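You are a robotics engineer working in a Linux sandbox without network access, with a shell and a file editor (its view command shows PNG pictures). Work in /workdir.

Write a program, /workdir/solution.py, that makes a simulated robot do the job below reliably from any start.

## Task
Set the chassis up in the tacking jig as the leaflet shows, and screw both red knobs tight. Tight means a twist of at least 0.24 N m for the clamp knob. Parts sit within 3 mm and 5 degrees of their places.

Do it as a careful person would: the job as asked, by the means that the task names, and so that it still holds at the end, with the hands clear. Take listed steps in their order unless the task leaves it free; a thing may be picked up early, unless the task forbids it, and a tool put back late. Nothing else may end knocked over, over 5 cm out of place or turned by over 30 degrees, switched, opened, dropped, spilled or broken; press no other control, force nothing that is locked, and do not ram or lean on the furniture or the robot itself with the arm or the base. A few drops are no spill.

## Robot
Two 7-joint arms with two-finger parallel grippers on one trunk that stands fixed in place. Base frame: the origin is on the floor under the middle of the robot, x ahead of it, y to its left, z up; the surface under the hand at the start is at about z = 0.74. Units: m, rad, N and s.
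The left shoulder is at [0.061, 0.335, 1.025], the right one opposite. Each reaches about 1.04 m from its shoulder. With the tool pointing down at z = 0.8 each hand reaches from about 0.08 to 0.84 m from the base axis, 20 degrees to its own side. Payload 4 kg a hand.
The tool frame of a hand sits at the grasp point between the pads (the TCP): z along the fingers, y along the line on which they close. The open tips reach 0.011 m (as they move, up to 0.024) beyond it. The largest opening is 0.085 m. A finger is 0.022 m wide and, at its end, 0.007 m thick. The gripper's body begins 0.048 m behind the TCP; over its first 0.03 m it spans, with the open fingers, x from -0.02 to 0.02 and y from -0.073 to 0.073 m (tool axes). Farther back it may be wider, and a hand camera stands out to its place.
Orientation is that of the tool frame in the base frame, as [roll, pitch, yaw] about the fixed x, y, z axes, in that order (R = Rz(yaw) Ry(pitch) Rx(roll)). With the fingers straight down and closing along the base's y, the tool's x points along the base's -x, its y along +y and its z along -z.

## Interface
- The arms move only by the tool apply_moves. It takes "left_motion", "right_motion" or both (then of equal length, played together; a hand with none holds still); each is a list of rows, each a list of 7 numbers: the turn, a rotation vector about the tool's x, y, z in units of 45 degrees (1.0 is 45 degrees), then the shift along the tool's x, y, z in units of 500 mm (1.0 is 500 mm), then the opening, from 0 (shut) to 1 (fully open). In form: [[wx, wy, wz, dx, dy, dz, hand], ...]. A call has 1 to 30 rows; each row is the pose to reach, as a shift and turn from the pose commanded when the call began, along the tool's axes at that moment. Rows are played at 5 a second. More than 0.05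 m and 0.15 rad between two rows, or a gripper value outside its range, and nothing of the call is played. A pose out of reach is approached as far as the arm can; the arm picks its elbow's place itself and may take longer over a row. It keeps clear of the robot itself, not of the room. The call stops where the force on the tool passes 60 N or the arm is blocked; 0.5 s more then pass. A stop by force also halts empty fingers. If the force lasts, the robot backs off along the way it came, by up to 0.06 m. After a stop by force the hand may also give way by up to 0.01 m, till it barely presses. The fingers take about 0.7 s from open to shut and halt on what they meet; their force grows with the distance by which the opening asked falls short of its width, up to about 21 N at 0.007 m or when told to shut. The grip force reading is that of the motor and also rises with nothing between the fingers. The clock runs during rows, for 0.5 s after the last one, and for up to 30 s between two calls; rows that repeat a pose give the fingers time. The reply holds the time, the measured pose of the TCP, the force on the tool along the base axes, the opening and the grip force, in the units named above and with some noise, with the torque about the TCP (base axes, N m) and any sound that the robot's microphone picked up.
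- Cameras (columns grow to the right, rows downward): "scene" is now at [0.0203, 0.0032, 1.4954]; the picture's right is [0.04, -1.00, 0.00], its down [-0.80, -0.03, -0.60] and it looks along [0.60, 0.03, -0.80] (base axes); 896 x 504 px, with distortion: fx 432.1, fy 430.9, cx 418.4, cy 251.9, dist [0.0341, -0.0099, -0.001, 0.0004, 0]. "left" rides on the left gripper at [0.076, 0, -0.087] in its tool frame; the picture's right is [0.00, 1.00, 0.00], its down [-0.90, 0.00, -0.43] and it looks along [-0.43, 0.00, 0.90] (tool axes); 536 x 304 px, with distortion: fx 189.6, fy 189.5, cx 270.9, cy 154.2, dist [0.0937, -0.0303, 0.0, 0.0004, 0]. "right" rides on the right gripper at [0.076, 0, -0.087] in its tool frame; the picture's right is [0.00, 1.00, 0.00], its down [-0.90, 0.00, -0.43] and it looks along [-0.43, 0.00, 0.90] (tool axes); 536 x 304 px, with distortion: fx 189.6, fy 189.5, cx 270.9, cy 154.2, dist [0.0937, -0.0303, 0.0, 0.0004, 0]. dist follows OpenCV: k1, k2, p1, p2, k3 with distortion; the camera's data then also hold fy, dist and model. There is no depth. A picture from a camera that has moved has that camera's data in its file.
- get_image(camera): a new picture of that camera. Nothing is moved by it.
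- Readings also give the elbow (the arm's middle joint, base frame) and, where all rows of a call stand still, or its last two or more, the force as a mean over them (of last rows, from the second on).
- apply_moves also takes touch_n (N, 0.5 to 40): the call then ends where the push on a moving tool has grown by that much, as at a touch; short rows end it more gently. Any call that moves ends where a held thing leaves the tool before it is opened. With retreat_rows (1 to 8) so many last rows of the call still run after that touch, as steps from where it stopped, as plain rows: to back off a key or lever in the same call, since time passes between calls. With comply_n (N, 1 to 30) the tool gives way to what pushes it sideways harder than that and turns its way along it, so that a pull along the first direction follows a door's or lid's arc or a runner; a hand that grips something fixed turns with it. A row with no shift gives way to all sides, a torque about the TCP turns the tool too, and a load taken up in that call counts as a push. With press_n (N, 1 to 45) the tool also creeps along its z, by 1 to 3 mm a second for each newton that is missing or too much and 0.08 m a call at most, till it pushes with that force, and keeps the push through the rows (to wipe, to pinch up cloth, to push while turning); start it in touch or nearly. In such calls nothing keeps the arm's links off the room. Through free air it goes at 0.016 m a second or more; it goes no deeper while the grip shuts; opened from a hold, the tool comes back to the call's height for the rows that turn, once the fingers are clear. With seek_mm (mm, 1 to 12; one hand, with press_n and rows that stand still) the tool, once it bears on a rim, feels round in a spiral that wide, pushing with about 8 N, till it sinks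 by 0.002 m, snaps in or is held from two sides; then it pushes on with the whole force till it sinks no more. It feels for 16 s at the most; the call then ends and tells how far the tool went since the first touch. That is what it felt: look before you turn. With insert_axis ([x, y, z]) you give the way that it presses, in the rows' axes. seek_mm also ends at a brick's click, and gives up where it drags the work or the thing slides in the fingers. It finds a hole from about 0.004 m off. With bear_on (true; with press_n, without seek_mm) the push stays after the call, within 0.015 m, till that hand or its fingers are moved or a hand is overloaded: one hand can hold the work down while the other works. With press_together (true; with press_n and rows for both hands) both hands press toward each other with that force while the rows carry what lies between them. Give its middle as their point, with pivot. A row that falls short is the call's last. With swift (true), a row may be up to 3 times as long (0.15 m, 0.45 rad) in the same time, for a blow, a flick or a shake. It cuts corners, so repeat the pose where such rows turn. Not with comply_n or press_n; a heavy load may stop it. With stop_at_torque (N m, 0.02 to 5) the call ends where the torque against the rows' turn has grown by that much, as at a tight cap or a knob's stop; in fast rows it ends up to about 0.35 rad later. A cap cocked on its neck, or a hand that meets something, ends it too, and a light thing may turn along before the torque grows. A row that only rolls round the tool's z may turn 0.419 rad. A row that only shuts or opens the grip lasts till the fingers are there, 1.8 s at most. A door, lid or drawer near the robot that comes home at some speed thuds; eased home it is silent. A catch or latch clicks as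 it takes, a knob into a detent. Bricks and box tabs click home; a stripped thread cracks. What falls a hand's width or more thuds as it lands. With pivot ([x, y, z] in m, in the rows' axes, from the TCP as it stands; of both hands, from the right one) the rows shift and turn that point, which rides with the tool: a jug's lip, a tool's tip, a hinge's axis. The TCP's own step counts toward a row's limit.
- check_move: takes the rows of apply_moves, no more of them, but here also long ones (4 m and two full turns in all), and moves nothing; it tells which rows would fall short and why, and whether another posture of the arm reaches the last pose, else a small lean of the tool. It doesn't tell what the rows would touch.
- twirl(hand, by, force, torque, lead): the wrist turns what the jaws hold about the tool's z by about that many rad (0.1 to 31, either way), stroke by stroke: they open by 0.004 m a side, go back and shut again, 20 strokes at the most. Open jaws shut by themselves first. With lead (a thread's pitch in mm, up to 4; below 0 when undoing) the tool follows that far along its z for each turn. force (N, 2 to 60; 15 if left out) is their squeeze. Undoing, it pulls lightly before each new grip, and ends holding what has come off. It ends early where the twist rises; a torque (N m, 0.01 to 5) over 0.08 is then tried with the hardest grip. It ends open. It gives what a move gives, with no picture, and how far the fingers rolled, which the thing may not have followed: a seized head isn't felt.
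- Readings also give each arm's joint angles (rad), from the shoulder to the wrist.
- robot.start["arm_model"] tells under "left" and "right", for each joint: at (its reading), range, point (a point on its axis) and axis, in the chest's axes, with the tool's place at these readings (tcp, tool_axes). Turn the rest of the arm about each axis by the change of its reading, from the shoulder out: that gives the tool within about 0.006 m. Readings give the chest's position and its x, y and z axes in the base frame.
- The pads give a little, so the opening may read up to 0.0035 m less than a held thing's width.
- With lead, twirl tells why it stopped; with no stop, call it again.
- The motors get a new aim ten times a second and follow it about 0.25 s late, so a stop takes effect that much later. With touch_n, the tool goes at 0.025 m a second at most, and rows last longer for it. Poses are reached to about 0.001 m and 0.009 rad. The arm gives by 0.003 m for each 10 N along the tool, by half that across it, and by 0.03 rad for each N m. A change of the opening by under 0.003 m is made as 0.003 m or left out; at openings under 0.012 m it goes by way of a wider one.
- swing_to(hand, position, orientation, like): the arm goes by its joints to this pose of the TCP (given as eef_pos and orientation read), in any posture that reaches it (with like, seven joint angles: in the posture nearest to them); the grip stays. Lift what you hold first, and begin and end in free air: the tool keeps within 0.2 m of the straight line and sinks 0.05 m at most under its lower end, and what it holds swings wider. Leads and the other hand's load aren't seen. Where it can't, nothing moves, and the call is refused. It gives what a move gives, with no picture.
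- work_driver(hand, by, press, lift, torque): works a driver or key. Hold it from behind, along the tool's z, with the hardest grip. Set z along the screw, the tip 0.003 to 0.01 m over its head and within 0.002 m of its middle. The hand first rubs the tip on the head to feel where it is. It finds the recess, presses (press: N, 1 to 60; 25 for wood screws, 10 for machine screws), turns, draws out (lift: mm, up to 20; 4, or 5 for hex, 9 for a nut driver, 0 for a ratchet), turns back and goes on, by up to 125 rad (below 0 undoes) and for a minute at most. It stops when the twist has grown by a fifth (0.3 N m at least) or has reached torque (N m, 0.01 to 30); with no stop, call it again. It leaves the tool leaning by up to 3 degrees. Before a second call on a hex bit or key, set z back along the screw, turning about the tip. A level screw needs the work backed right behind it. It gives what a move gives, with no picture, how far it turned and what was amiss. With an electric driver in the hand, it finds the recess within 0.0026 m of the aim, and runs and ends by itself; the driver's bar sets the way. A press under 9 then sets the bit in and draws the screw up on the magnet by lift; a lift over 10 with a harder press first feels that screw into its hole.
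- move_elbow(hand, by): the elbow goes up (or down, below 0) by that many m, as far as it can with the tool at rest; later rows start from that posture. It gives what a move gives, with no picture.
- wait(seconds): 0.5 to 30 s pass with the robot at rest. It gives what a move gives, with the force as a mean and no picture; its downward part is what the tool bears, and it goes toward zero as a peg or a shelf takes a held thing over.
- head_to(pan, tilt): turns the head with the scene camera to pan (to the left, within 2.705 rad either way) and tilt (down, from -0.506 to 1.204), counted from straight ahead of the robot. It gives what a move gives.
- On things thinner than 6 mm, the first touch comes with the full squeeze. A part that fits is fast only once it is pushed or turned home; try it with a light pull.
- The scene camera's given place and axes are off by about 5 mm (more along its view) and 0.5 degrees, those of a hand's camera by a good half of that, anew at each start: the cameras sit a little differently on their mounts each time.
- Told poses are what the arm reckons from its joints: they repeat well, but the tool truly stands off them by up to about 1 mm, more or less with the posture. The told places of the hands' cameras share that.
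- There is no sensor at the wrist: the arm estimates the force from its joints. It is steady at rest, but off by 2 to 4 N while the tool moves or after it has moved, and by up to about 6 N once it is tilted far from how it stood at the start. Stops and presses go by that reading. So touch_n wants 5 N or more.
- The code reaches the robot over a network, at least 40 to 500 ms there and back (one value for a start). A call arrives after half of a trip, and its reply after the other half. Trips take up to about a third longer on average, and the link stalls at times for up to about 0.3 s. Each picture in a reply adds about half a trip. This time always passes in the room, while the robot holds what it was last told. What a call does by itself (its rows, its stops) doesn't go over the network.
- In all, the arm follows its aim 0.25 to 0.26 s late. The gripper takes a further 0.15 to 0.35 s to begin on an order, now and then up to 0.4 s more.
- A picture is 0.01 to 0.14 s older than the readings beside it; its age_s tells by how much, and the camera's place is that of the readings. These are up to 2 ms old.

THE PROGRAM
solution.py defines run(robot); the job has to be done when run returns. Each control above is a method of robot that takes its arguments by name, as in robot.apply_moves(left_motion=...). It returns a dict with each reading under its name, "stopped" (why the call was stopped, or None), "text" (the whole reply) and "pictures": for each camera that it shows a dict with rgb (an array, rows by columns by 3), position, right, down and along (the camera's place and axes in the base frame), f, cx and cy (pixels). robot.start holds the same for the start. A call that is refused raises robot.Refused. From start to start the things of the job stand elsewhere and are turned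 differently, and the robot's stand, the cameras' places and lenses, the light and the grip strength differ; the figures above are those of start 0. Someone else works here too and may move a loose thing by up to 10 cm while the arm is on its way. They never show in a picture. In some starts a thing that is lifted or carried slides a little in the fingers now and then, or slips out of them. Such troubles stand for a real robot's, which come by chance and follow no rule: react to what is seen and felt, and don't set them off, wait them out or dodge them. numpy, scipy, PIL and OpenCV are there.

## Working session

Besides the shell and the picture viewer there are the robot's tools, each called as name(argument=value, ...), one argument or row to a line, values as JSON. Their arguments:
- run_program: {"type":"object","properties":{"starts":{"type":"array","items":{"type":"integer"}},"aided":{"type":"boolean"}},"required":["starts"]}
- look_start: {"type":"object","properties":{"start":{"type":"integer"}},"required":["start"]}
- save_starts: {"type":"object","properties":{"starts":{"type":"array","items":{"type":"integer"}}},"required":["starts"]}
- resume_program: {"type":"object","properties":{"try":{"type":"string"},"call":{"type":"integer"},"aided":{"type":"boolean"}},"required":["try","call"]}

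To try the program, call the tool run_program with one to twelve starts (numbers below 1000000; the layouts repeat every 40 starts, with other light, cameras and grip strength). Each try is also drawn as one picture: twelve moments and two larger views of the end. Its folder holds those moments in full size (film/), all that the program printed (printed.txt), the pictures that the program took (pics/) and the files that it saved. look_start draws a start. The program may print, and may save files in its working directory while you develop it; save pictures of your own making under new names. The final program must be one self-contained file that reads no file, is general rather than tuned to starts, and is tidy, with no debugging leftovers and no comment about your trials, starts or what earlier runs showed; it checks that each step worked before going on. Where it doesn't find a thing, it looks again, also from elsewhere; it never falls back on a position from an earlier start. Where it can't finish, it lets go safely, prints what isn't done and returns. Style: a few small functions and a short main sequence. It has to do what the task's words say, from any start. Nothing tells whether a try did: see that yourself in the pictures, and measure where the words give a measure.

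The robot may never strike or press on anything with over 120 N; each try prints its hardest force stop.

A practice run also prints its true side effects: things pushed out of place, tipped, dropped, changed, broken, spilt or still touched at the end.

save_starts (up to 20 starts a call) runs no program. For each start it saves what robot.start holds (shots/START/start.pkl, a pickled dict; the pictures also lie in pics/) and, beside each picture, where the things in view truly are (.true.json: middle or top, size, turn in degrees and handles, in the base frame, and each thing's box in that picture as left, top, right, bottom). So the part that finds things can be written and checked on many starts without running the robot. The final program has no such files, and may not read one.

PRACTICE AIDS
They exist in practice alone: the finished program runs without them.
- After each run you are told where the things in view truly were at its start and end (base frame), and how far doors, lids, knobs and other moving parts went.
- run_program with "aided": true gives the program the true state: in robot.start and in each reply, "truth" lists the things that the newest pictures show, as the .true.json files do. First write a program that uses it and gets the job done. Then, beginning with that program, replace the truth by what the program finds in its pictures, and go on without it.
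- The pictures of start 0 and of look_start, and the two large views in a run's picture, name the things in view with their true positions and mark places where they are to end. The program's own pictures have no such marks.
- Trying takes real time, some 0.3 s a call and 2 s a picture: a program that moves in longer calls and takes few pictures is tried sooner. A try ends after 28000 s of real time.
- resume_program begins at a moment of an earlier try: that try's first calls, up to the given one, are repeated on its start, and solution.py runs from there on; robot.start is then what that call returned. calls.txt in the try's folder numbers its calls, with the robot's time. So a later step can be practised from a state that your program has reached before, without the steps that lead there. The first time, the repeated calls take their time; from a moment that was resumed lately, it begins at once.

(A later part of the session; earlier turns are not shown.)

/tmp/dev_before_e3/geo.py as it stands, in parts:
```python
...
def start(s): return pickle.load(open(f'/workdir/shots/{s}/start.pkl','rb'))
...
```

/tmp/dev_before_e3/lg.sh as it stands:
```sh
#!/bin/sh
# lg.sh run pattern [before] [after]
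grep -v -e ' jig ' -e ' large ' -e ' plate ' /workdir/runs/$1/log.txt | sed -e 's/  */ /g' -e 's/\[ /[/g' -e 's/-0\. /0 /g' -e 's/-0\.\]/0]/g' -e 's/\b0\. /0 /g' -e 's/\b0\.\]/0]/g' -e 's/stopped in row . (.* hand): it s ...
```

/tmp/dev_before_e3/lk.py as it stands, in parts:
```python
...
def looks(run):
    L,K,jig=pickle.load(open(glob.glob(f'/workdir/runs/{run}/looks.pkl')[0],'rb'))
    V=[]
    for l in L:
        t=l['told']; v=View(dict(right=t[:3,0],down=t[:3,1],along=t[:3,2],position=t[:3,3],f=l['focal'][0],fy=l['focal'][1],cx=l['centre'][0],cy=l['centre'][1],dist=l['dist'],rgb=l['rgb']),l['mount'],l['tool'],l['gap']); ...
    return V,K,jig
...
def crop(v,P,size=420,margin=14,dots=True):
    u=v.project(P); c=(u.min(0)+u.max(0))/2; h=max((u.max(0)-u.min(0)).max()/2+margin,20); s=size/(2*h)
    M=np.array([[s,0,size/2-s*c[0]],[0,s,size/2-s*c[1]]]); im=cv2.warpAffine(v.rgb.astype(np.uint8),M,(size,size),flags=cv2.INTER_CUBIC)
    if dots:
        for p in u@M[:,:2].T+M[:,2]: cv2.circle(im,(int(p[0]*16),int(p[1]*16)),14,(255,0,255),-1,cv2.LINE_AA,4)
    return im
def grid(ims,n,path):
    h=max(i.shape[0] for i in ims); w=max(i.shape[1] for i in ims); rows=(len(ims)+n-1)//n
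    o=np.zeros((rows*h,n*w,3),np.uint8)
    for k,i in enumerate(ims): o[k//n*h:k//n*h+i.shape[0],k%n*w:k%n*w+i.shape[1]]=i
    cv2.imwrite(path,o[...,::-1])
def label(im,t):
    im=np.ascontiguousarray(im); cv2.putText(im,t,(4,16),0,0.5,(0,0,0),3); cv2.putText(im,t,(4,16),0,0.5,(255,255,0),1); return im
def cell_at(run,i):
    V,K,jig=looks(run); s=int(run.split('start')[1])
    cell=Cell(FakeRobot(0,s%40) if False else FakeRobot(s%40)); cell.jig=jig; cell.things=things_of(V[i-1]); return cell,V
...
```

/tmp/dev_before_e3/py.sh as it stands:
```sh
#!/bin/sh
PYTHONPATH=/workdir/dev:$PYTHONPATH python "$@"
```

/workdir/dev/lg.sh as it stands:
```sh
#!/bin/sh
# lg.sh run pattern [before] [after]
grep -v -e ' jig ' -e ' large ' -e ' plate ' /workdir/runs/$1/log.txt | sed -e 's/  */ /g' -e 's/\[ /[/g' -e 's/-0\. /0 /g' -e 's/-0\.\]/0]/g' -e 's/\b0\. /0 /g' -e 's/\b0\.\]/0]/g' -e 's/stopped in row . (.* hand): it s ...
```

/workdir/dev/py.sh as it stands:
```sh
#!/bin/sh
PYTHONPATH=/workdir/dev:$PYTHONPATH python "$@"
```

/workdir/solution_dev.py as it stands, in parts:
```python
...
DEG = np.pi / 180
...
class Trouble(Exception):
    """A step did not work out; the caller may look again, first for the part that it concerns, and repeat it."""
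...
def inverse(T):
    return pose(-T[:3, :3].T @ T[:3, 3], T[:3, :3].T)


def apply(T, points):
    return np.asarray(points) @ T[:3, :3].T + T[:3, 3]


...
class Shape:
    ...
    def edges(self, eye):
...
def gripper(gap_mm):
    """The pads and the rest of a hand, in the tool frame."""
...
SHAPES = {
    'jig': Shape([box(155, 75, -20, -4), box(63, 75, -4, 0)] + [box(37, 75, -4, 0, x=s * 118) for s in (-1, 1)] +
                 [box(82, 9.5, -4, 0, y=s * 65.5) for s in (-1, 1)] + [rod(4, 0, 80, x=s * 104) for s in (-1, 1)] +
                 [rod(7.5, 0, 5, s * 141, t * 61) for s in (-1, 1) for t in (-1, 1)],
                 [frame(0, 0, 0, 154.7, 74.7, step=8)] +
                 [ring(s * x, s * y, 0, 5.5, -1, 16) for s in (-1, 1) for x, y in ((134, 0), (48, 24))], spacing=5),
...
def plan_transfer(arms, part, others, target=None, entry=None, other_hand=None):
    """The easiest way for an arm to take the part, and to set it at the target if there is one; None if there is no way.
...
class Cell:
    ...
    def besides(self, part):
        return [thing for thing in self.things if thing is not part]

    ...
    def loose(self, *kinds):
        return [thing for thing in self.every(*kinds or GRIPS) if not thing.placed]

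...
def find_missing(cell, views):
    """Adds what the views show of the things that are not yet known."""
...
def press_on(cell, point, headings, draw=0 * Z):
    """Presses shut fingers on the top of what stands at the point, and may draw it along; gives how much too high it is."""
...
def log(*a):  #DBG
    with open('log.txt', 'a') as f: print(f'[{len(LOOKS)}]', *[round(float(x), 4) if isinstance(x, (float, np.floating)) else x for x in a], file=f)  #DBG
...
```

View /workdir/v/a.png

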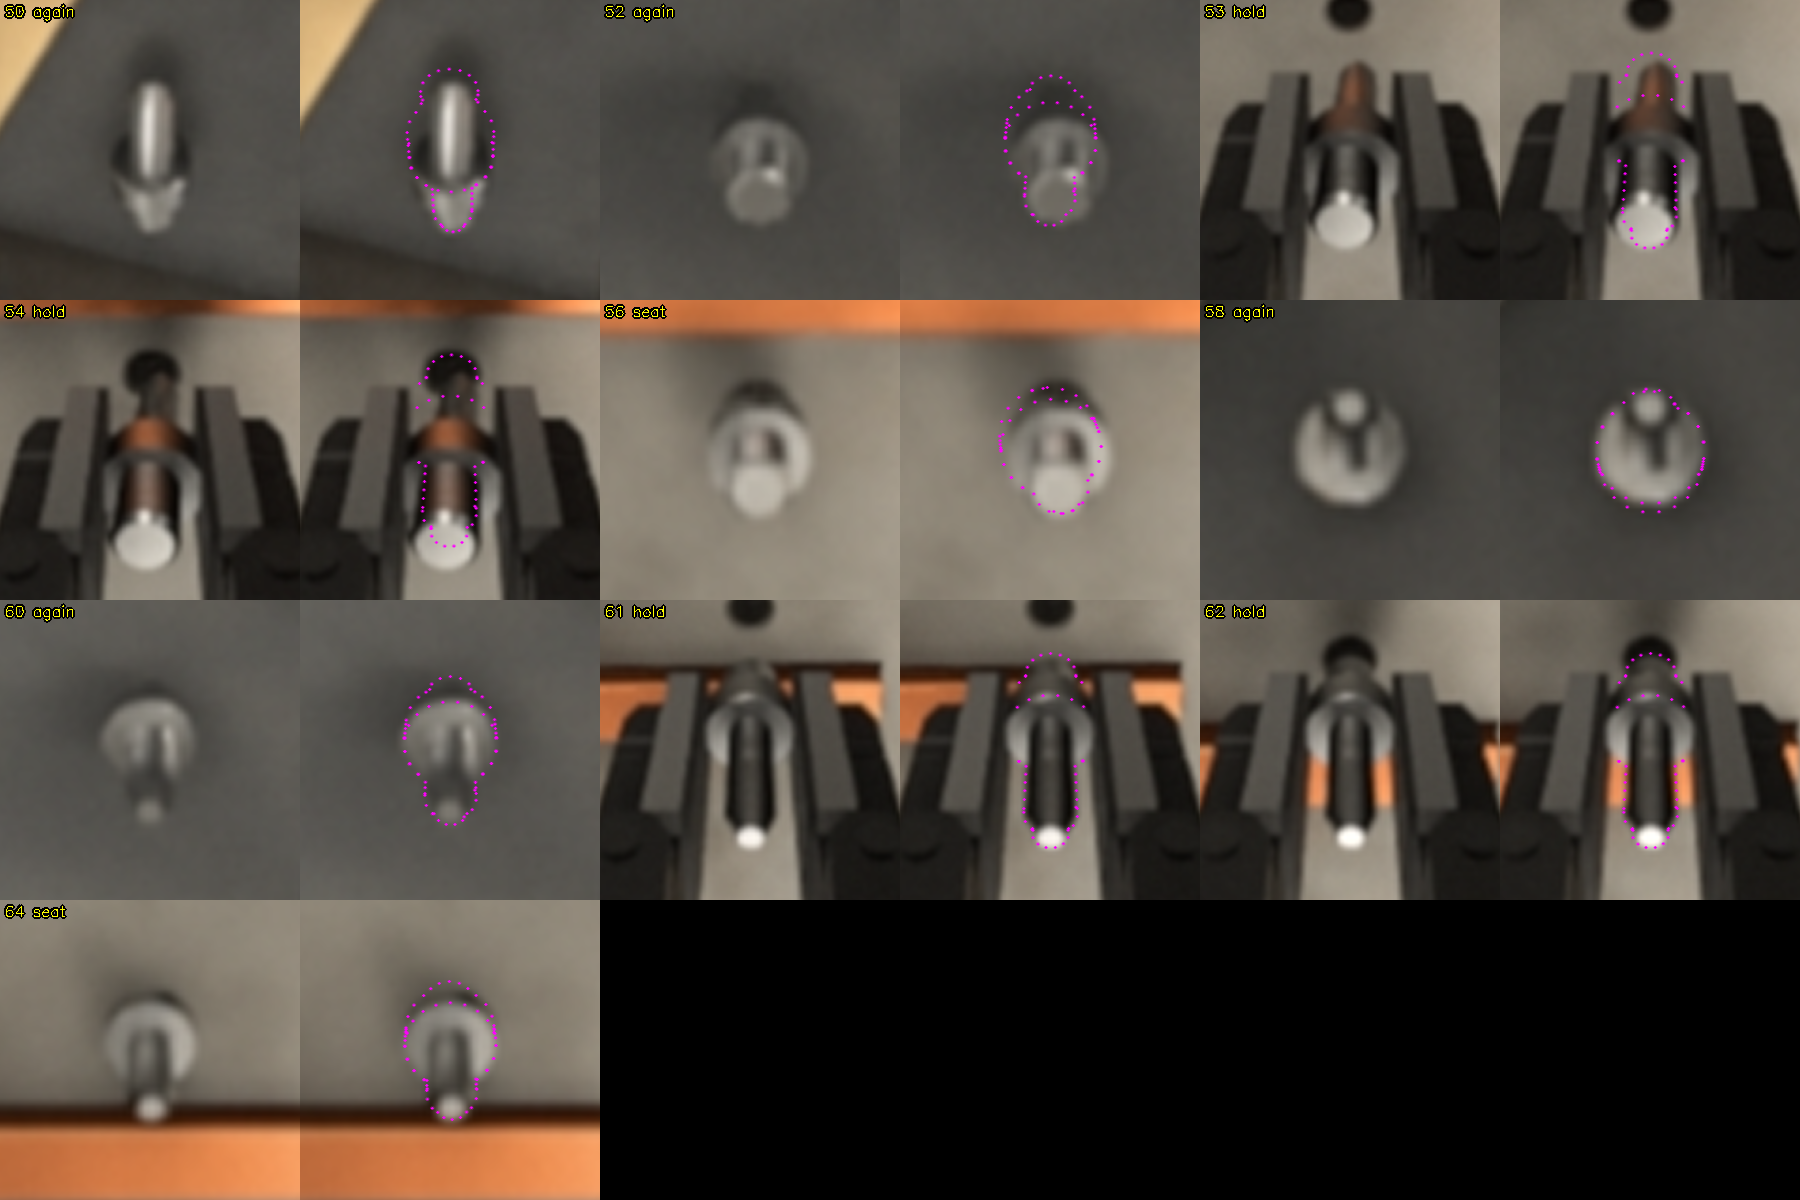

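```bash
cd /workdir/dev; cat > t34.py <<'EOF'
from lk import *
V,K,jig=looks('032_start49'); ims=[]
for i,kind,T,tag in K:
    if kind=='pin' and i+1 in (50,52,54,198,200,230,231,234,261,264,269,272,314,316):
        P=apply(T,SHAPES[kind].edges(apply(inverse(T),V[i].eye))[:,:3])
        ims+=[label(crop(V[i],P,250,margin=40,dots=False),f'{i+1} {tag}'),crop(V[i],P,250,margin=40)]
grid(ims,6,'/workdir/v/a.png')
EOF
./py.sh t34.py;  ./lg.sh 032_start49 '^\[(5[0-4]|19[89]|200|31[0-6])\]' | cut -c1-170
```

```text
[50] again pin 0.63 [0.03 -0.24 0.25] tilt 90 2 
[50] PLAN pin left 0.04 lean [0 0] head 0 [0 -4. 16.5] swing 0 from [0.49 0.11 0.75] to [0.52 -0.04 0.75] stop 457.9
[50] down [0.12 -0.27 -0.03] None
[50] gap 0.0157 [0.2 -0.4 -1. ]
[50] lower [0.23 -0.33 0.28] [0 -0.06 0.14] [-0.1 0.6 2.4] False
[52] again pin 0.53 [1.14 -1.65 -0.05] tilt 90 2 
[52] PLAN pin left 6.58 lean [45. -45.] head 29 [0 4. 9.5] swing 30 from [0.5 -0.04 0.75] to [0.41 -0.01 0.74] stop 491.8
[52] down [0.27 -0.05 0.19] None
[52] gap 0.0173 [0.1 2.6 -0.3]
[52] lower [0.36 0.18 0.04] [0.13 0.21 0.08] [-0.2 -0.9 2.4] False
[54] again pin 0.01 [7.5 6. 0 ] tilt 0 2 
[54] TROUBLE the pin is no longer where it was 521.1 447.6
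--
[198] again pin 0.56 [1.24 -0.5 0.21] tilt 90 2 
[198] PLAN pin right 5.4 lean [52.5 -37.5] head 158 [0 4. 8.5] swing 15 from [0.43 0.05 0.75] to [0.35 -0.06 0.74] stop 1567.1
[198] down [-0.13 -0.05 -0.68] None
[198] gap 0.0173 [-0.5 1.4 -0.7]
[198] lower [0.83 0.31 0.09] [0.08 -0.41 -0.07] [1. -0.6 6.3] False
[200] again pin 0.09 [11.19 13.55 -14.04] tilt 90 2 
[200] TROUBLE the pin is no longer where it was 1613.8 1603.1
--
[310] again pin 0.63 [0.94 1.25 0.31] tilt 90 2 
[310] PLAN pin left 0.22 lean [0 0] head -106 [0 -4. 16.5] swing 0 from [0.37 -0.03 0.75] to [0.49 0.11 0.75] stop 2455.5
[310] down [-0.34 0.01 -0.31] None
[310] gap 0.0157 [1. -1.8 -0.1]
[310] lower [-0.53 -0.34 0.11] [0.11 0 0.23] [2.4 0.1 -0.4] True
[312] again pin 0.58 [-0.79 -1.48 -0.06] tilt 90 2 
[314] again pin 0.6 [0.01 0 0.01] tilt 90 2 
[314] PLAN pin right 5.75 lean [45. -45.] head 102 [0 4. 9.5] swing 15 from [0.49 0.09 0.75] to [0.41 -0.01 0.74] stop 2525.4
[314] down [-0.21 0.2 0 ] None
[314] gap 0.0164 [-1. 1.8 0.6]
[314] lower [0.23 0.61 0.07] [0.4 -0.32 0.01] [-1.8 1.6 6.6] False
[316] again pin 0.66 [-3.5 2.66 -0.16] tilt 0 2 
[316] PLAN pin left 0.3 lean [0 0] head -45 [2.83 -2.83 13.5 ] swing 0 from [0.41 -0.01 0.76] to [0.6 0.15 0.75] seat 2570.3
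[316] down [0.41 0.77 -0.07] None
[316] gap 0.016 [2.5 0.7 -0.5]
```

View /workdir/v/a.png

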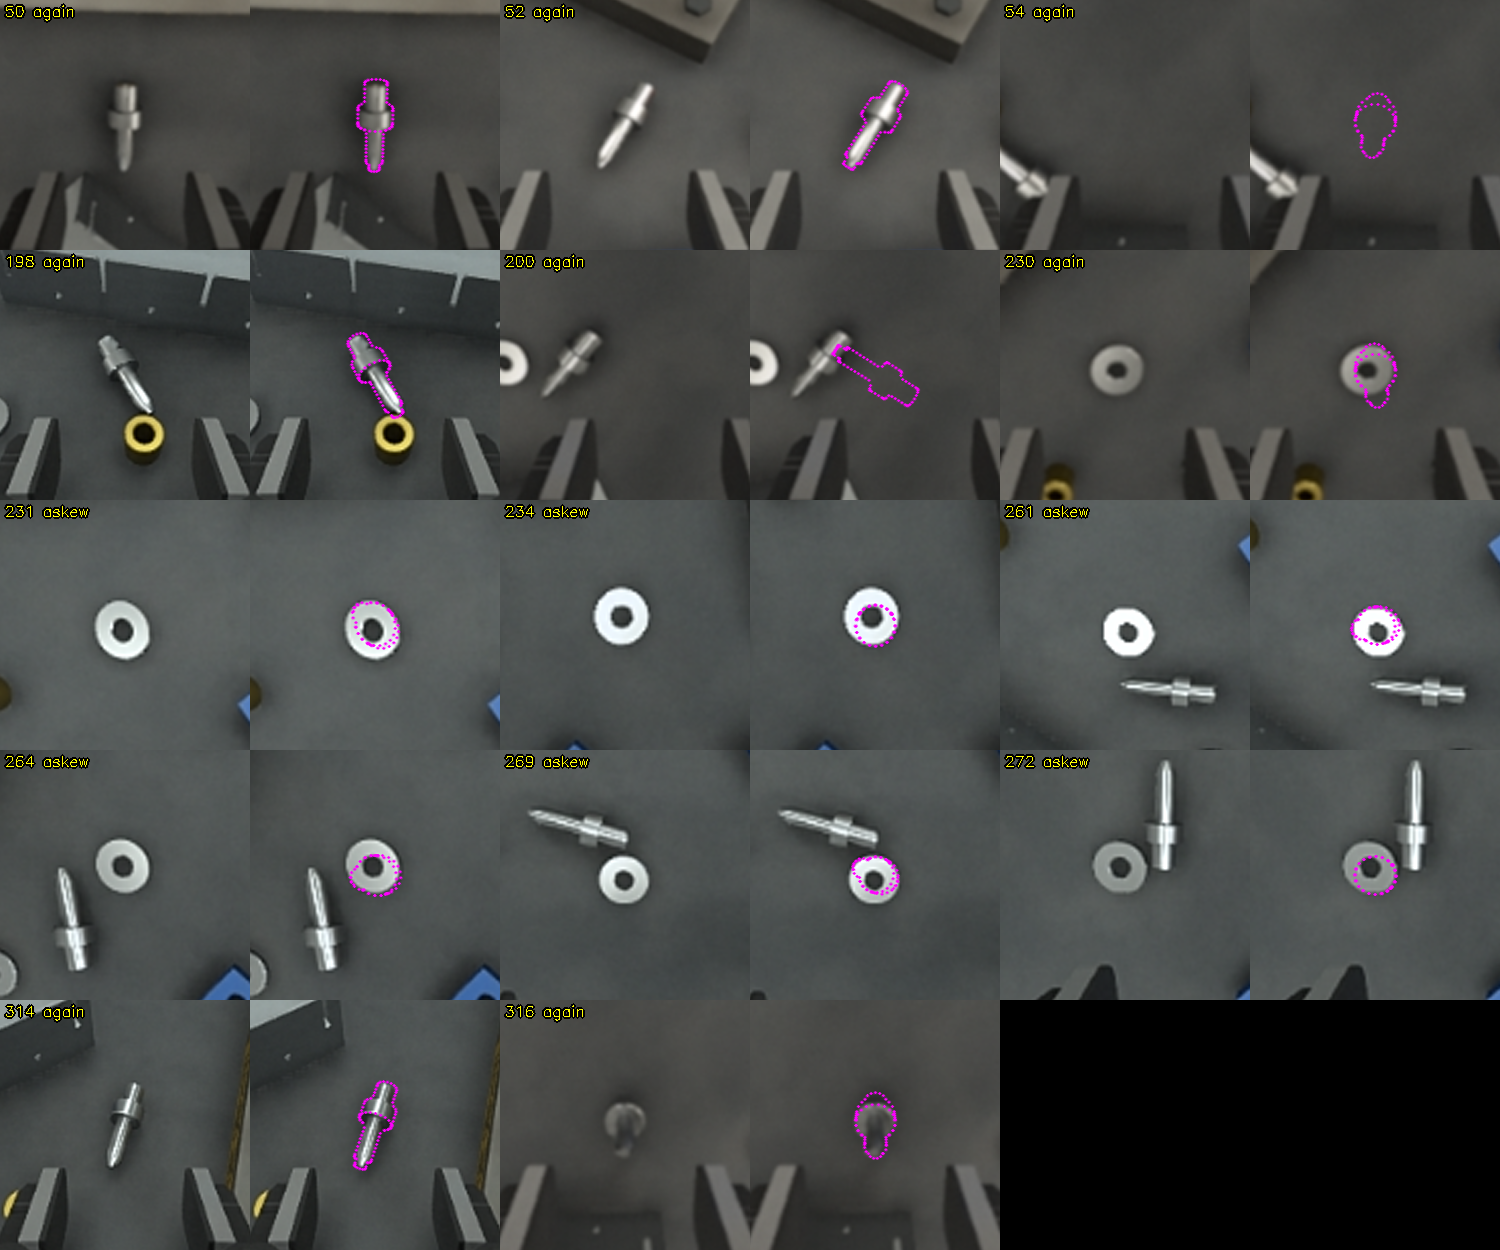

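```bash
cd /workdir/dev; cat > stats.py <<'EOF'
import re,glob,collections,sys,numpy as np
S=collections.defaultdict(list)
for f in sorted(sum((glob.glob(f'/workdir/runs/{p}*/log.txt') for p in sys.argv[1:]),[])):
    kind=None
    for l in open(f):
        w=l.split()
        if w[1]=='PLAN': kind=w[2]; seat=' seat ' in l
        if w[1]=='gap': S['gap',kind].append(float(w[2])*1000)
        if w[1]=='hold': S['hold',kind].append(float(w[2]))
        if w[1]=='again': S['again',w[2]].append(float(w[3]))
        if w[1]=='SEAT':
            S['seat',w[2]].append(float(w[3])); S['seatgain',w[2]].append(float(l.split('|')[1].split()[0])-float(w[3]))
for k in sorted(S):
    v=np.sort(S[k]); print(k,len(v),v[:5].round(2),np.median(v).round(2),v[-5:].round(2))
EOF
python stats.py 030 031 032
cat > t35.py <<'EOF'
from lk import *
import h,resource,tracemalloc
h.log=lambda *a:None
cell,V=cell_at('032_start62',96); 
del V
h.travel=lambda *a:(_ for _ in ()).throw(Trouble('x'))
tracemalloc.start()
def peak(name,f):
    tracemalloc.reset_peak(); b=tracemalloc.get_traced_memory()[0]; t0=time.time()
    try: f()
    except Trouble as e: pass
    print(name,round((tracemalloc.get_traced_memory()[1]-b)/1e6),'MB',round(time.time()-t0),'s', 'kept',round((tracemalloc.get_traced_memory()[0]-b)/1e6))
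peak('press',lambda:press_on(cell,np.array([0.7,0.3,0.75]),np.arange(0,360,30)*DEG,0.04*X))
for k in ('post','knob','strap'):
    p=cell.loose(k)[0]; peak(k,lambda:plan_transfer(cell.arms,p,cell.besides(p),cell.jig,0.02))
V,K,j=looks('032_start62')
peak('find',lambda:(setattr(cell,'things',cell.things[:1]),find_missing(cell,V[10:26])))
print(len(gripper(0)[1].cloud))
EOF
./py.sh t35.py
```

```text
('again', 'bar') 60 [0.48 0.82 0.82 0.83 0.83] 0.89 [0.92 0.92 0.92 0.92 0.95]
('again', 'boss') 62 [0.62 0.62 0.64 0.65 0.65] 0.74 [0.84 0.84 0.84 0.85 0.87]
('again', 'channel') 38 [0.69 0.8  0.8  0.84 0.84] 0.88 [0.93 0.93 0.93 0.95 0.96]
('again', 'divider') 45 [0.79 0.82 0.84 0.86 0.87] 0.99 [1. 1. 1. 1. 1.]
('again', 'knob') 52 [0.03 0.85 0.87 0.87 0.87] 0.88 [0.89 0.89 0.9  0.9  0.9 ]
('again', 'pin') 70 [0.   0.01 0.04 0.04 0.09] 0.63 [0.76 0.77 0.78 0.8  0.81]
('again', 'post') 47 [0.41 0.49 0.53 0.54 0.57] 0.73 [0.83 0.83 0.84 0.85 0.85]
('again', 'spine') 21 [0.79 0.81 0.84 0.85 0.87] 0.94 [0.98 1.   1.   1.   1.  ]
('again', 'strap') 50 [0.89 0.89 0.89 0.89 0.89] 0.91 [0.92 0.92 0.93 0.93 0.93]
('again', 'wall') 52 [0.58 0.65 0.79 0.81 0.88] 0.99 [1. 1. 1. 1. 1.]
('again', 'washer') 49 [0.48 0.48 0.51 0.53 0.54] 0.59 [0.68 0.69 0.7  0.72 0.76]
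('gap', 'bar') 58 [ 0.   0.  15.8 15.8 15.9] 16.0 [16.1 16.1 16.1 16.1 16.1]
('gap', 'boss') 62 [ 0.  15.5 15.5 15.5 15.5] 15.7 [16.1 16.1 16.1 16.1 16.1]
('gap', 'channel') 38 [1.9 1.9 1.9 1.9 1.9] 2.0 [2.1 2.1 2.1 2.1 2.2]
('gap', 'divider') 45 [1.9 1.9 1.9 1.9 1.9] 2.0 [2.1 2.1 2.1 2.2 2.2]
('gap', 'knob') 51 [30.7 30.7 30.8 30.8 30.8] 31.6 [32.  32.  32.  32.  32.1]
('gap', 'pin') 62 [ 0.   7.9 15.5 15.6 15.6] 15.95 [16.1 16.1 16.4 17.3 17.3]
('gap', 'post') 47 [17.5 17.5 17.5 17.5 17.5] 17.7 [18.  18.  18.  18.1 18.1]
('gap', 'spine') 21 [1.9 1.9 1.9 1.9 1.9] 2.0 [2.1 2.1 2.1 2.1 2.2]
('gap', 'strap') 50 [ 0.  24.7 24.7 24.7 24.8] 24.8 [25.2 25.2 25.2 25.2 25.2]
('gap', 'wall') 52 [1.9 1.9 1.9 1.9 1.9] 2.0 [2.1 2.1 2.1 2.2 2.2]
('gap', 'washer') 49 [21.8 22.  22.2 22.3 22.3] 22.8 [23.  23.2 23.2 23.3 23.3]
('hold', 'bar') 96 [0.74 0.78 0.79 0.8  0.81] 0.91 [0.99 0.99 0.99 1.   1.  ]
('hold', 'boss') 92 [0.48 0.51 0.52 0.6  0.6 ] 0.91 [0.98 0.98 0.98 1.   1.  ]
('hold', 'channel') 86 [0.4  0.41 0.41 0.42 0.42] 0.87 [0.95 0.95 0.96 0.96 0.97]
('hold', 'divider') 92 [0.59 0.64 0.73 0.73 0.73] 0.95 [1. 1. 1. 1. 1.]
('hold', 'knob') 82 [0.69 0.73 0.74 0.76 0.77] 0.85 [0.95 0.95 0.95 0.95 0.97]
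('hold', 'pin') 96 [0.43 0.53 0.55 0.62 0.64] 0.81 [0.92 0.93 0.94 0.96 1.  ]
('hold', 'post') 84 [0.54 0.55 0.59 0.61 0.64] 0.84 [1. 1. 1. 1. 1.]
('hold', 'spine') 42 [0.56 0.59 0.59 0.59 0.65] 0.75 [0.85 0.85 0.85 0.86 0.88]
('hold', 'strap') 84 [0.65 0.7  0.71 0.73 0.74] 0.91 [0.98 0.99 0.99 1.   1.  ]
('hold', 'wall') 100 [0.38 0.38 0.42 0.54 0.54] 0.92 [1. 1. 1. 1. 1.]
('hold', 'washer') 84 [0.6  0.6  0.65 0.65 0.67] 0.81 [0.95 0.95 0.96 0.96 1.  ]
('seat', 'boss') 46 [0.76 0.76 0.77 0.78 0.81] 0.9 [0.96 0.96 0.97 0.98 0.99]
('seat', 'channel') 23 [0.74 0.81 0.83 0.85 0.86] 0.88 [0.92 0.92 0.92 0.93 0.97]
('seat', 'knob') 41 [0.   0.74 0.75 0.75 0.76] 0.83 [0.88 0.89 0.89 0.92 0.92]
('seat', 'pin') 48 [0.55 0.75 0.81 0.82 0.83] 0.91 [0.96 0.96 0.97 0.97 0.99]
('seat', 'post') 42 [0.79 0.84 0.84 0.85 0.85] 0.97 [0.99 1.   1.   1.   1.  ]
('seat', 'strap') 42 [0.75 0.78 0.79 0.79 0.8 ] 0.84 [0.92 0.92 0.93 0.95 0.97]
('seat', 'washer') 42 [0.76 0.8  0.8  0.8  0.81] 0.9 [0.96 0.96 0.97 0.99 1.  ]
('seatgain', 'boss') 46 [-0.33 -0.07 -0.05 -0.04 -0.04] -0.01 [0.04 0.06 0.07 0.08 0.11]
('seatgain', 'channel') 23 [-0.01  0.    0.    0.    0.  ] 0.0 [0.   0.   0.   0.   0.01]
('seatgain', 'knob') 41 [-0.03 -0.03 -0.03 -0.03 -0.02] 0.0 [0.03 0.03 0.03 0.07 0.13]
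('seatgain', 'pin') 48 [-0.1  -0.1  -0.09 -0.06 -0.05] 0.01 [0.06 0.06 0.08 0.14 0.16]
('seatgain', 'post') 42 [-0.05 -0.04 -0.03 -0.03 -0.02] 0.0 [0.01 0.02 0.03 0.04 0.05]
('seatgain', 'strap') 42 [-0.03 -0.02 -0.02 -0.01 -0.01] 0.0 [0.03 0.04 0.05 0.07 0.08]
('seatgain', 'washer') 42 [-0.04 -0.04 -0.03 -0.02 -0.01] 0.02 [0.09 0.09 0.09 0.1  0.11]
press 232 MB 1 s kept 0
post 92 MB 1 s kept 1
knob 110 MB 0 s kept 1
strap 92 MB 1 s kept 2
find 209 MB 162 s kept 136
4082
```

```bash
cd /workdir/dev; wc -l p*.py; cat p0_head.py p1_shapes.py
```

```text
    89 p0_head.py
   175 p1_shapes.py
   221 p2_vision.py
   114 p3_arm.py
   254 p4_find.py
   188 p5_plan.py
   125 p6_move.py
   206 p7_survey.py
   574 p8_work.py
    28 p9_debug.py
  1974 total
import collections
import contextlib
import functools

import cv2
import numpy as np
from scipy.ndimage import minimum_filter
from scipy.spatial import KDTree
from scipy.spatial.transform import Rotation

X, Y, Z = np.eye(3)
DEG = np.pi / 180
MM = 0.001


class Trouble(Exception):
    """A step did not work out; the caller may look again, first for the part that it concerns, and repeat it."""

    def __init__(self, message, part=None):
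        super().__init__(message)
        self.part = part


# ---------------------------------------------------------------- poses

def turn(vector):
    return cv2.Rodrigues(np.asarray(vector, float))[0]


def turn_of(R):
    return Rotation.from_matrix(R).as_rotvec()


def pose(at=(0, 0, 0), R=np.eye(3)):
    T = np.eye(4)
    T[:3, :3], T[:3, 3] = R, at
    return T


def flat(x, y, z, yaw=0.0):
    return pose((x, y, z), turn(yaw * Z))


def inverse(T):
    return pose(-T[:3, :3].T @ T[:3, 3], T[:3, :3].T)


def apply(T, points):
    return np.asarray(points) @ T[:3, :3].T + T[:3, 3]


def shifted(T, by):
    return pose(T[:3, 3] + by, T[:3, :3])


def turned(T, vector, about):
    return pose(about, turn(vector)) @ pose(-about) @ T


def halfway(A, B):
    return pose((A + B)[:3, 3] / 2, turn(turn_of(B[:3, :3] @ A[:3, :3].T) / 2) @ A[:3, :3])


def yaw_of(T):
    return np.arctan2(T[1, 0], T[0, 0])


def tilt_of(T):
    return np.arccos(np.clip(T[2, 2], -1, 1))


def unit(v):
    return v / (np.linalg.norm(v, axis=-1, keepdims=True) + 1e-12)


def wrap(angle):
    return (angle + np.pi) % (2 * np.pi) - np.pi


def tool_axes(heading, lean=(0, 0, 0)):
    """Fingers down with the camera on the side of `heading`, then leaned by a level turn."""
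    return turn(lean) @ turn(heading * Z) @ np.diag([1.0, -1.0, -1.0])


def heading_and_lean(R):
    axis = np.cross(-Z, R[:, 2])
    lean = unit(axis) * np.arctan2(np.linalg.norm(axis), -R[2, 2])
    return yaw_of(turn(-lean) @ R), lean


# ---------------------------------------------------------------- shapes, drawn in mm
# An edge is a row: point, tangent, outward direction, contrast (+1 lighter inside, -1 darker, 0 either).

def line(a, b, out, contrast=0, step=5):
    a, b = np.array(a) * MM, np.array(b) * MM
    n = int(max(np.linalg.norm(b - a) / (step * MM), 2))
    along = (np.arange(n)[:, None] + 0.5) / n
    return np.c_[a + (b - a) * along, np.tile([*unit(b - a), *out, contrast], (n, 1))]


def ring(x, y, z, radius, contrast=0, n=20):
    angle = np.arange(n)[:, None] * 2 * np.pi / n
    out = np.cos(angle) * X + np.sin(angle) * Y
    return np.c_[([x, y, z] + radius * out) * MM, np.cross(Z, out), out, np.full(n, contrast)]


def frame(x, y, z, hx, hy, contrast=0, step=5):
    return np.vstack([line((x - hx, y + s * hy, z), (x + hx, y + s * hy, z), s * Y, contrast, step) for s in (-1, 1)] +
                     [line((x + s * hx, y - hy, z), (x + s * hx, y + hy, z), s * X, contrast, step) for s in (-1, 1)])


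def carried(T, edges):
    R = T[:3, :3].T
    return np.c_[apply(T, edges[:, :3]), edges[:, 3:6] @ R, edges[:, 6:9] @ R, edges[:, 9]]


def box(hx, hy, z0, z1, x=0, y=0):
    return (x, y, (z0 + z1) / 2, hx, hy, abs(z1 - z0) / 2, False)


def rod(radius, z0, z1, x=0, y=0):
    return (x, y, (z0 + z1) / 2, radius, radius, (z1 - z0) / 2, True)


class Shape:
    """Boxes and upright rods, with the edges by which a camera knows them."""

    def __init__(self, solids, marks=(), face=(), outlined=False, spacing=4):
        self.solids = [(np.array(s[:3]) * MM, np.array(s[3:6]) * MM, s[6]) for s in solids]
        self.marks, self.face = (np.vstack([np.zeros((0, 10)), *edges]) for edges in (marks, face))
        self.outlined = outlined
        self.skins = [self.skin(*solid, spacing * MM) for solid in self.solids]
        self.cloud = np.vstack(self.skins)
        self.height = self.cloud[:, 2].max()
        self.middle = Z * self.height / 2
        self.radius = np.linalg.norm(self.cloud[:, :2], axis=1).max()

    @staticmethod
    def skin(middle, half, is_rod, spacing):
        axes = [np.linspace(-1, 1, int(np.ceil(2 * h / spacing)) + 1) for h in half]
        grid = np.stack(np.meshgrid(*axes), -1).reshape(-1, 3)
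        grid = grid[abs(grid).max(1) == 1]
        if is_rod:
            grid[:, :2] = unit(grid[:, :2]) * abs(grid[:, :2]).max(1, keepdims=True)
        return middle + grid * half

    def blocks(self, points, eye, margin=-0.15 * MM):
        """Which of the sight lines from the points to the eye pass through the shape."""
        way = eye - points
        way[abs(way) < 1e-9] = 1e-9
        hit = np.zeros(len(points), bool)
        for middle, half, is_rod in self.solids:
            p, half = points - middle, half + margin
            t = np.sort([(-half - p) / way, (half - p) / way], axis=0)
            enter, leave = np.maximum(t[0].max(1), 0), np.minimum(t[1].min(1), 1)
            if is_rod:
                a, b = (way[:, :2] ** 2).sum(1), (way[:, :2] * p[:, :2]).sum(1)
                root = np.sqrt(np.maximum(b * b - a * ((p[:, :2] ** 2).sum(1) - half[0] ** 2), 0))
                enter, leave = np.maximum(enter, (-b - root) / a), np.minimum(leave, (root - b) / a)
            hit |= enter < leave
        return hit

    def outline(self, eye):
        """The edges along which the shape stands against its background."""
        edges = []
        for middle, half, is_rod in self.solids:
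            (x, y, z), (hx, hy, hz) = middle / MM, half / MM
            if is_rod:
                edges += [ring(x, y, z + s * hz, hx, n=int(8 + 1.6 * hx)) for s in (-1, 1)]
                to_eye = (eye - middle) * (1, 1, 0)
                angle = np.arccos(min(half[0] / np.linalg.norm(to_eye), 1))
                for out in (turn(s * angle * Z) @ unit(to_eye) for s in (-1, 1)):
                    edges.append(line((x, y, z - hz) + hx * out, (x, y, z + hz) + hx * out, out, step=2))
            else:
                edges += [frame(x, y, z + s * hz, hx, hy, step=3) for s in (-1, 1)]
                edges += [line((x + s * hx, y + t * hy, z - hz), (x + s * hx, y + t * hy, z + hz), X, step=3)
                          for s in (-1, 1) for t in (-1, 1)]
        edges = np.vstack(edges)
        across = unit(np.cross(edges[:, 3:6], edges[:, :3] - eye))
        behind = edges[:, :3] + 0.1 * unit(edges[:, :3] - eye)
        left, right = (self.blocks(behind + s * 0.8 * MM * across, eye, 0) for s in (1, -1))
        edges[:, 6:9] = np.where(left[:, None], -across, across)
        return edges[left != right]

    def edges(self, eye):
        edges, sight = self.marks, unit(eye - self.middle)
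        if self.outlined:
            grazing = self.solids[0][2] and abs(sight[2]) < 0.35
            edges = self.outline(eye) if grazing else np.vstack([self.outline(eye), edges])
        elif abs(sight[1]) > 0.45:
            edges = np.vstack([edges, carried(pose(np.sign(sight[1]) * MM * Y, turn(90 * DEG * X)), self.face)])
        return edges[~self.blocks(edges[:, :3], eye)]


def tip_length(gap):
    """How far the finger tips reach beyond the TCP at this opening."""
    return np.sqrt(0.057 ** 2 - (gap / 2 - 0.0055) ** 2) - 0.0323


@functools.cache
def gripper(gap_mm):
    """The pads and the rest of a hand, in the tool frame."""
    tip, inner = tip_length(gap_mm * MM) / MM, gap_mm / 2
    pads, rest = [], [box(20, 42, -100, -48), rod(40, -330, -100), box(10, 18, -118, -82, x=-45),
                      box(18, 15, -116, -83, x=82), box(25, 46, -165, -140, x=58)]
    for s in (-1, 1):
        pads += [box(11, 3.5, tip - 38, tip, y=s * (inner + 3.5)), box(8, 3, tip - 38, tip - 7, y=s * (inner + 9.5))]
        rest.append(box(14, 9, tip - 44, tip - 38, y=s * (inner + 10)))
        for k in range(5):
            near, far = max(inner + 1 - k * inner / 4, 1), min(inner + 39 + 10 * k, 64 + 0.14 * gap_mm)
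            rest.append(box(14 + min(4 * k, 6), (far - near) / 2, tip - 56 - 12 * k, tip - 44 - 12 * k, y=s * (far + near) / 2))
    return Shape(pads, spacing=5), Shape(rest, spacing=7.5)


def plate(tabs, body, notch, cut_outs, holes=()):
    """A sheet that stands on its long edge; the cut-outs in its face are chains of corners on its right half."""
    top = [line((s * notch, y, 38), (s * tabs, y, 38), y * Y, step=4) for s in (-1, 1) for y in (-1, 1)]
    ends = [line((x, -0.6, 38), (x, 0.6, 38), np.sign(x) * X) for x in (-tabs, tabs)]
    face = [ring(x, 20, 0, 7, n=12) for x in holes]
    for chain in [[(tabs, 38), (tabs, 19), (body, 19), (body, 0)], *cut_outs]:
        for (x0, z0), (x1, z1) in zip(chain, chain[1:]):
            face += [line((s * x0, z0, 0), (s * x1, z1, 0), unit(np.array([s * (z0 - z1), x1 - x0, 0])), step=3.5) for s in (-1, 1)]
    return Shape([box(tabs, 1, 19, 38), box(body, 1, 0, 19)], top + ends, face)


def channel_marks():
    marks = [ring(s * 48, s * 24, 2, 4.5) for s in (-1, 1)]
    marks += [line((s * 80, -46, 2), (s * 80, 46, 2), s * X) for s in (-1, 1)]
    for y, out in ((-50, -Y), (-48, Y), (48, -Y), (50, Y)):
        marks += [line((x - 20, y, 40), (x + 20, y, 40), out) for x in (-48, 0, 48)]
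    slots = [line((x + s * 1.25, y, 22), (x + s * 1.25, y, 36), -s * X, step=2.5)
             for x in (-72, -24, 24, 72) for y in (-50, -48, 48, 50) for s in (-1, 1)]
    return marks + slots


ROUND, PLATES = ('pin', 'boss', 'post', 'washer', 'knob'), ('wall', 'divider', 'spine')
SHAPES = {
    'jig': Shape([box(155, 75, -20, -4), box(63, 75, -4, 0)] + [box(37, 75, -4, 0, x=s * 118) for s in (-1, 1)] +
                 [box(82, 9.5, -4, 0, y=s * 65.5) for s in (-1, 1)] + [rod(4, 0, 80, x=s * 104) for s in (-1, 1)] +
                 [rod(7.5, 0, 5, s * 141, t * 61) for s in (-1, 1) for t in (-1, 1)],
                 [frame(0, 0, 0, 154.7, 74.7, step=8)] +
                 [ring(s * x, s * y, 0, 5.5, -1, 16) for s in (-1, 1) for x, y in ((134, 0), (48, 24))], spacing=5),
    'rack': Shape([box(84, 92, 0, 18)], [frame(0, 0, 18, 84, 92, 1, 8)]),
    'block': Shape([box(105, 55, 0, 18)] + [box(5, 20, 18, 26, x, -25) for x in (26, 78)],
                   [frame(0, 0, 18, 105, 55, 1, 8)] + [ring(x, 28, 18, 5.5, -1, 12) for x in (-78, -26, 26, 78)]),
    'leaflet': Shape([box(212, 96, 0, 6, y=95)] + [box(212, 6, 20 * k, 20 * k + 24, y=6 + 11.5 * k) for k in range(13)],
                     [line((-210, 0, 4), (210, 0, 4), -Y, step=12)] +
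                     [line((s * 210, 0, 4), (s * 210, 190, 4), s * X) for s in (-1, 1)], spacing=500),
    'bin': Shape([box(68, 102, 0, 90)], [line((s * 63, -40, 85), (s * 63, 95, 85), s * X) for s in (-1, 1)] +
                 [line((-63, 95, 85), (63, 95, 85), Y, step=3)], spacing=500),
    'channel': Shape([box(80, 50, 0, 2)] + [box(80, 1, 0, 40, y=y) for y in (-49, 49)], channel_marks()),
    'wall': plate(54, 47.5, 3, [[(47, 0), (0, 0)], [(1.3, 19), (1.3, 38)]] +
                  [[(x + 1.5 * s, 20 - 9 * s), (x + 1.5 * s, 20 + 9 * s)] for x in (14, 22, 30, 38) for s in (-1, 1)]),
    'divider': plate(54, 47.5, 3, [[(47, 0), (36, 0), (36, 9), (32, 13), (16, 13), (12, 9), (12, 0), (0, 0)], [(1.3, 19), (1.3, 38)]]),
    'spine': plate(78, 70.5, 0, [[(70, 0), (25.3, 0), (25.3, 19)], [(22.7, 19), (22.7, 0), (0, 0)]], holes=(-48, 0, 48)),
    'bar': Shape([box(55, 8, 0, 12)], [frame(0, 0, z, 55, 8, step=3) for z in (0, 12)], outlined=True),
    'strap': Shape([box(41, 12.5, 0, 10)], [frame(0, 0, z, 41, 12.5, step=4) for z in (0, 10)] +
                   [ring(x, 0, z, 5, -1) for x in (-1, 29) for z in (0, 10)], outlined=True),
    'pin': Shape([rod(5, 0, 12), rod(8, 12, 20), rod(4, 20, 40), rod(2.6, 40, 44)], [ring(0, 0, 20, 8)], outlined=True),
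    'boss': Shape([rod(8, 0, 16)], [ring(0, 0, z, r, c) for z in (0, 16) for r, c in ((8, 0), (4.4, -1))], outlined=True),
    'post': Shape([rod(5, 0, 12), rod(9, 12, 60), rod(3.7, 60, 68)], outlined=True),
    'washer': Shape([rod(11.5, 0, 4)], [ring(0, 0, 4, 11.3), ring(0, 0, 4, 4.7)], outlined=True),
    'knob': Shape([rod(8.5, 0, 8), rod(16, 8, 20)], [ring(0, 0, 20, 16), ring(0, 0, 20, 4, -1)], outlined=True),
}
```

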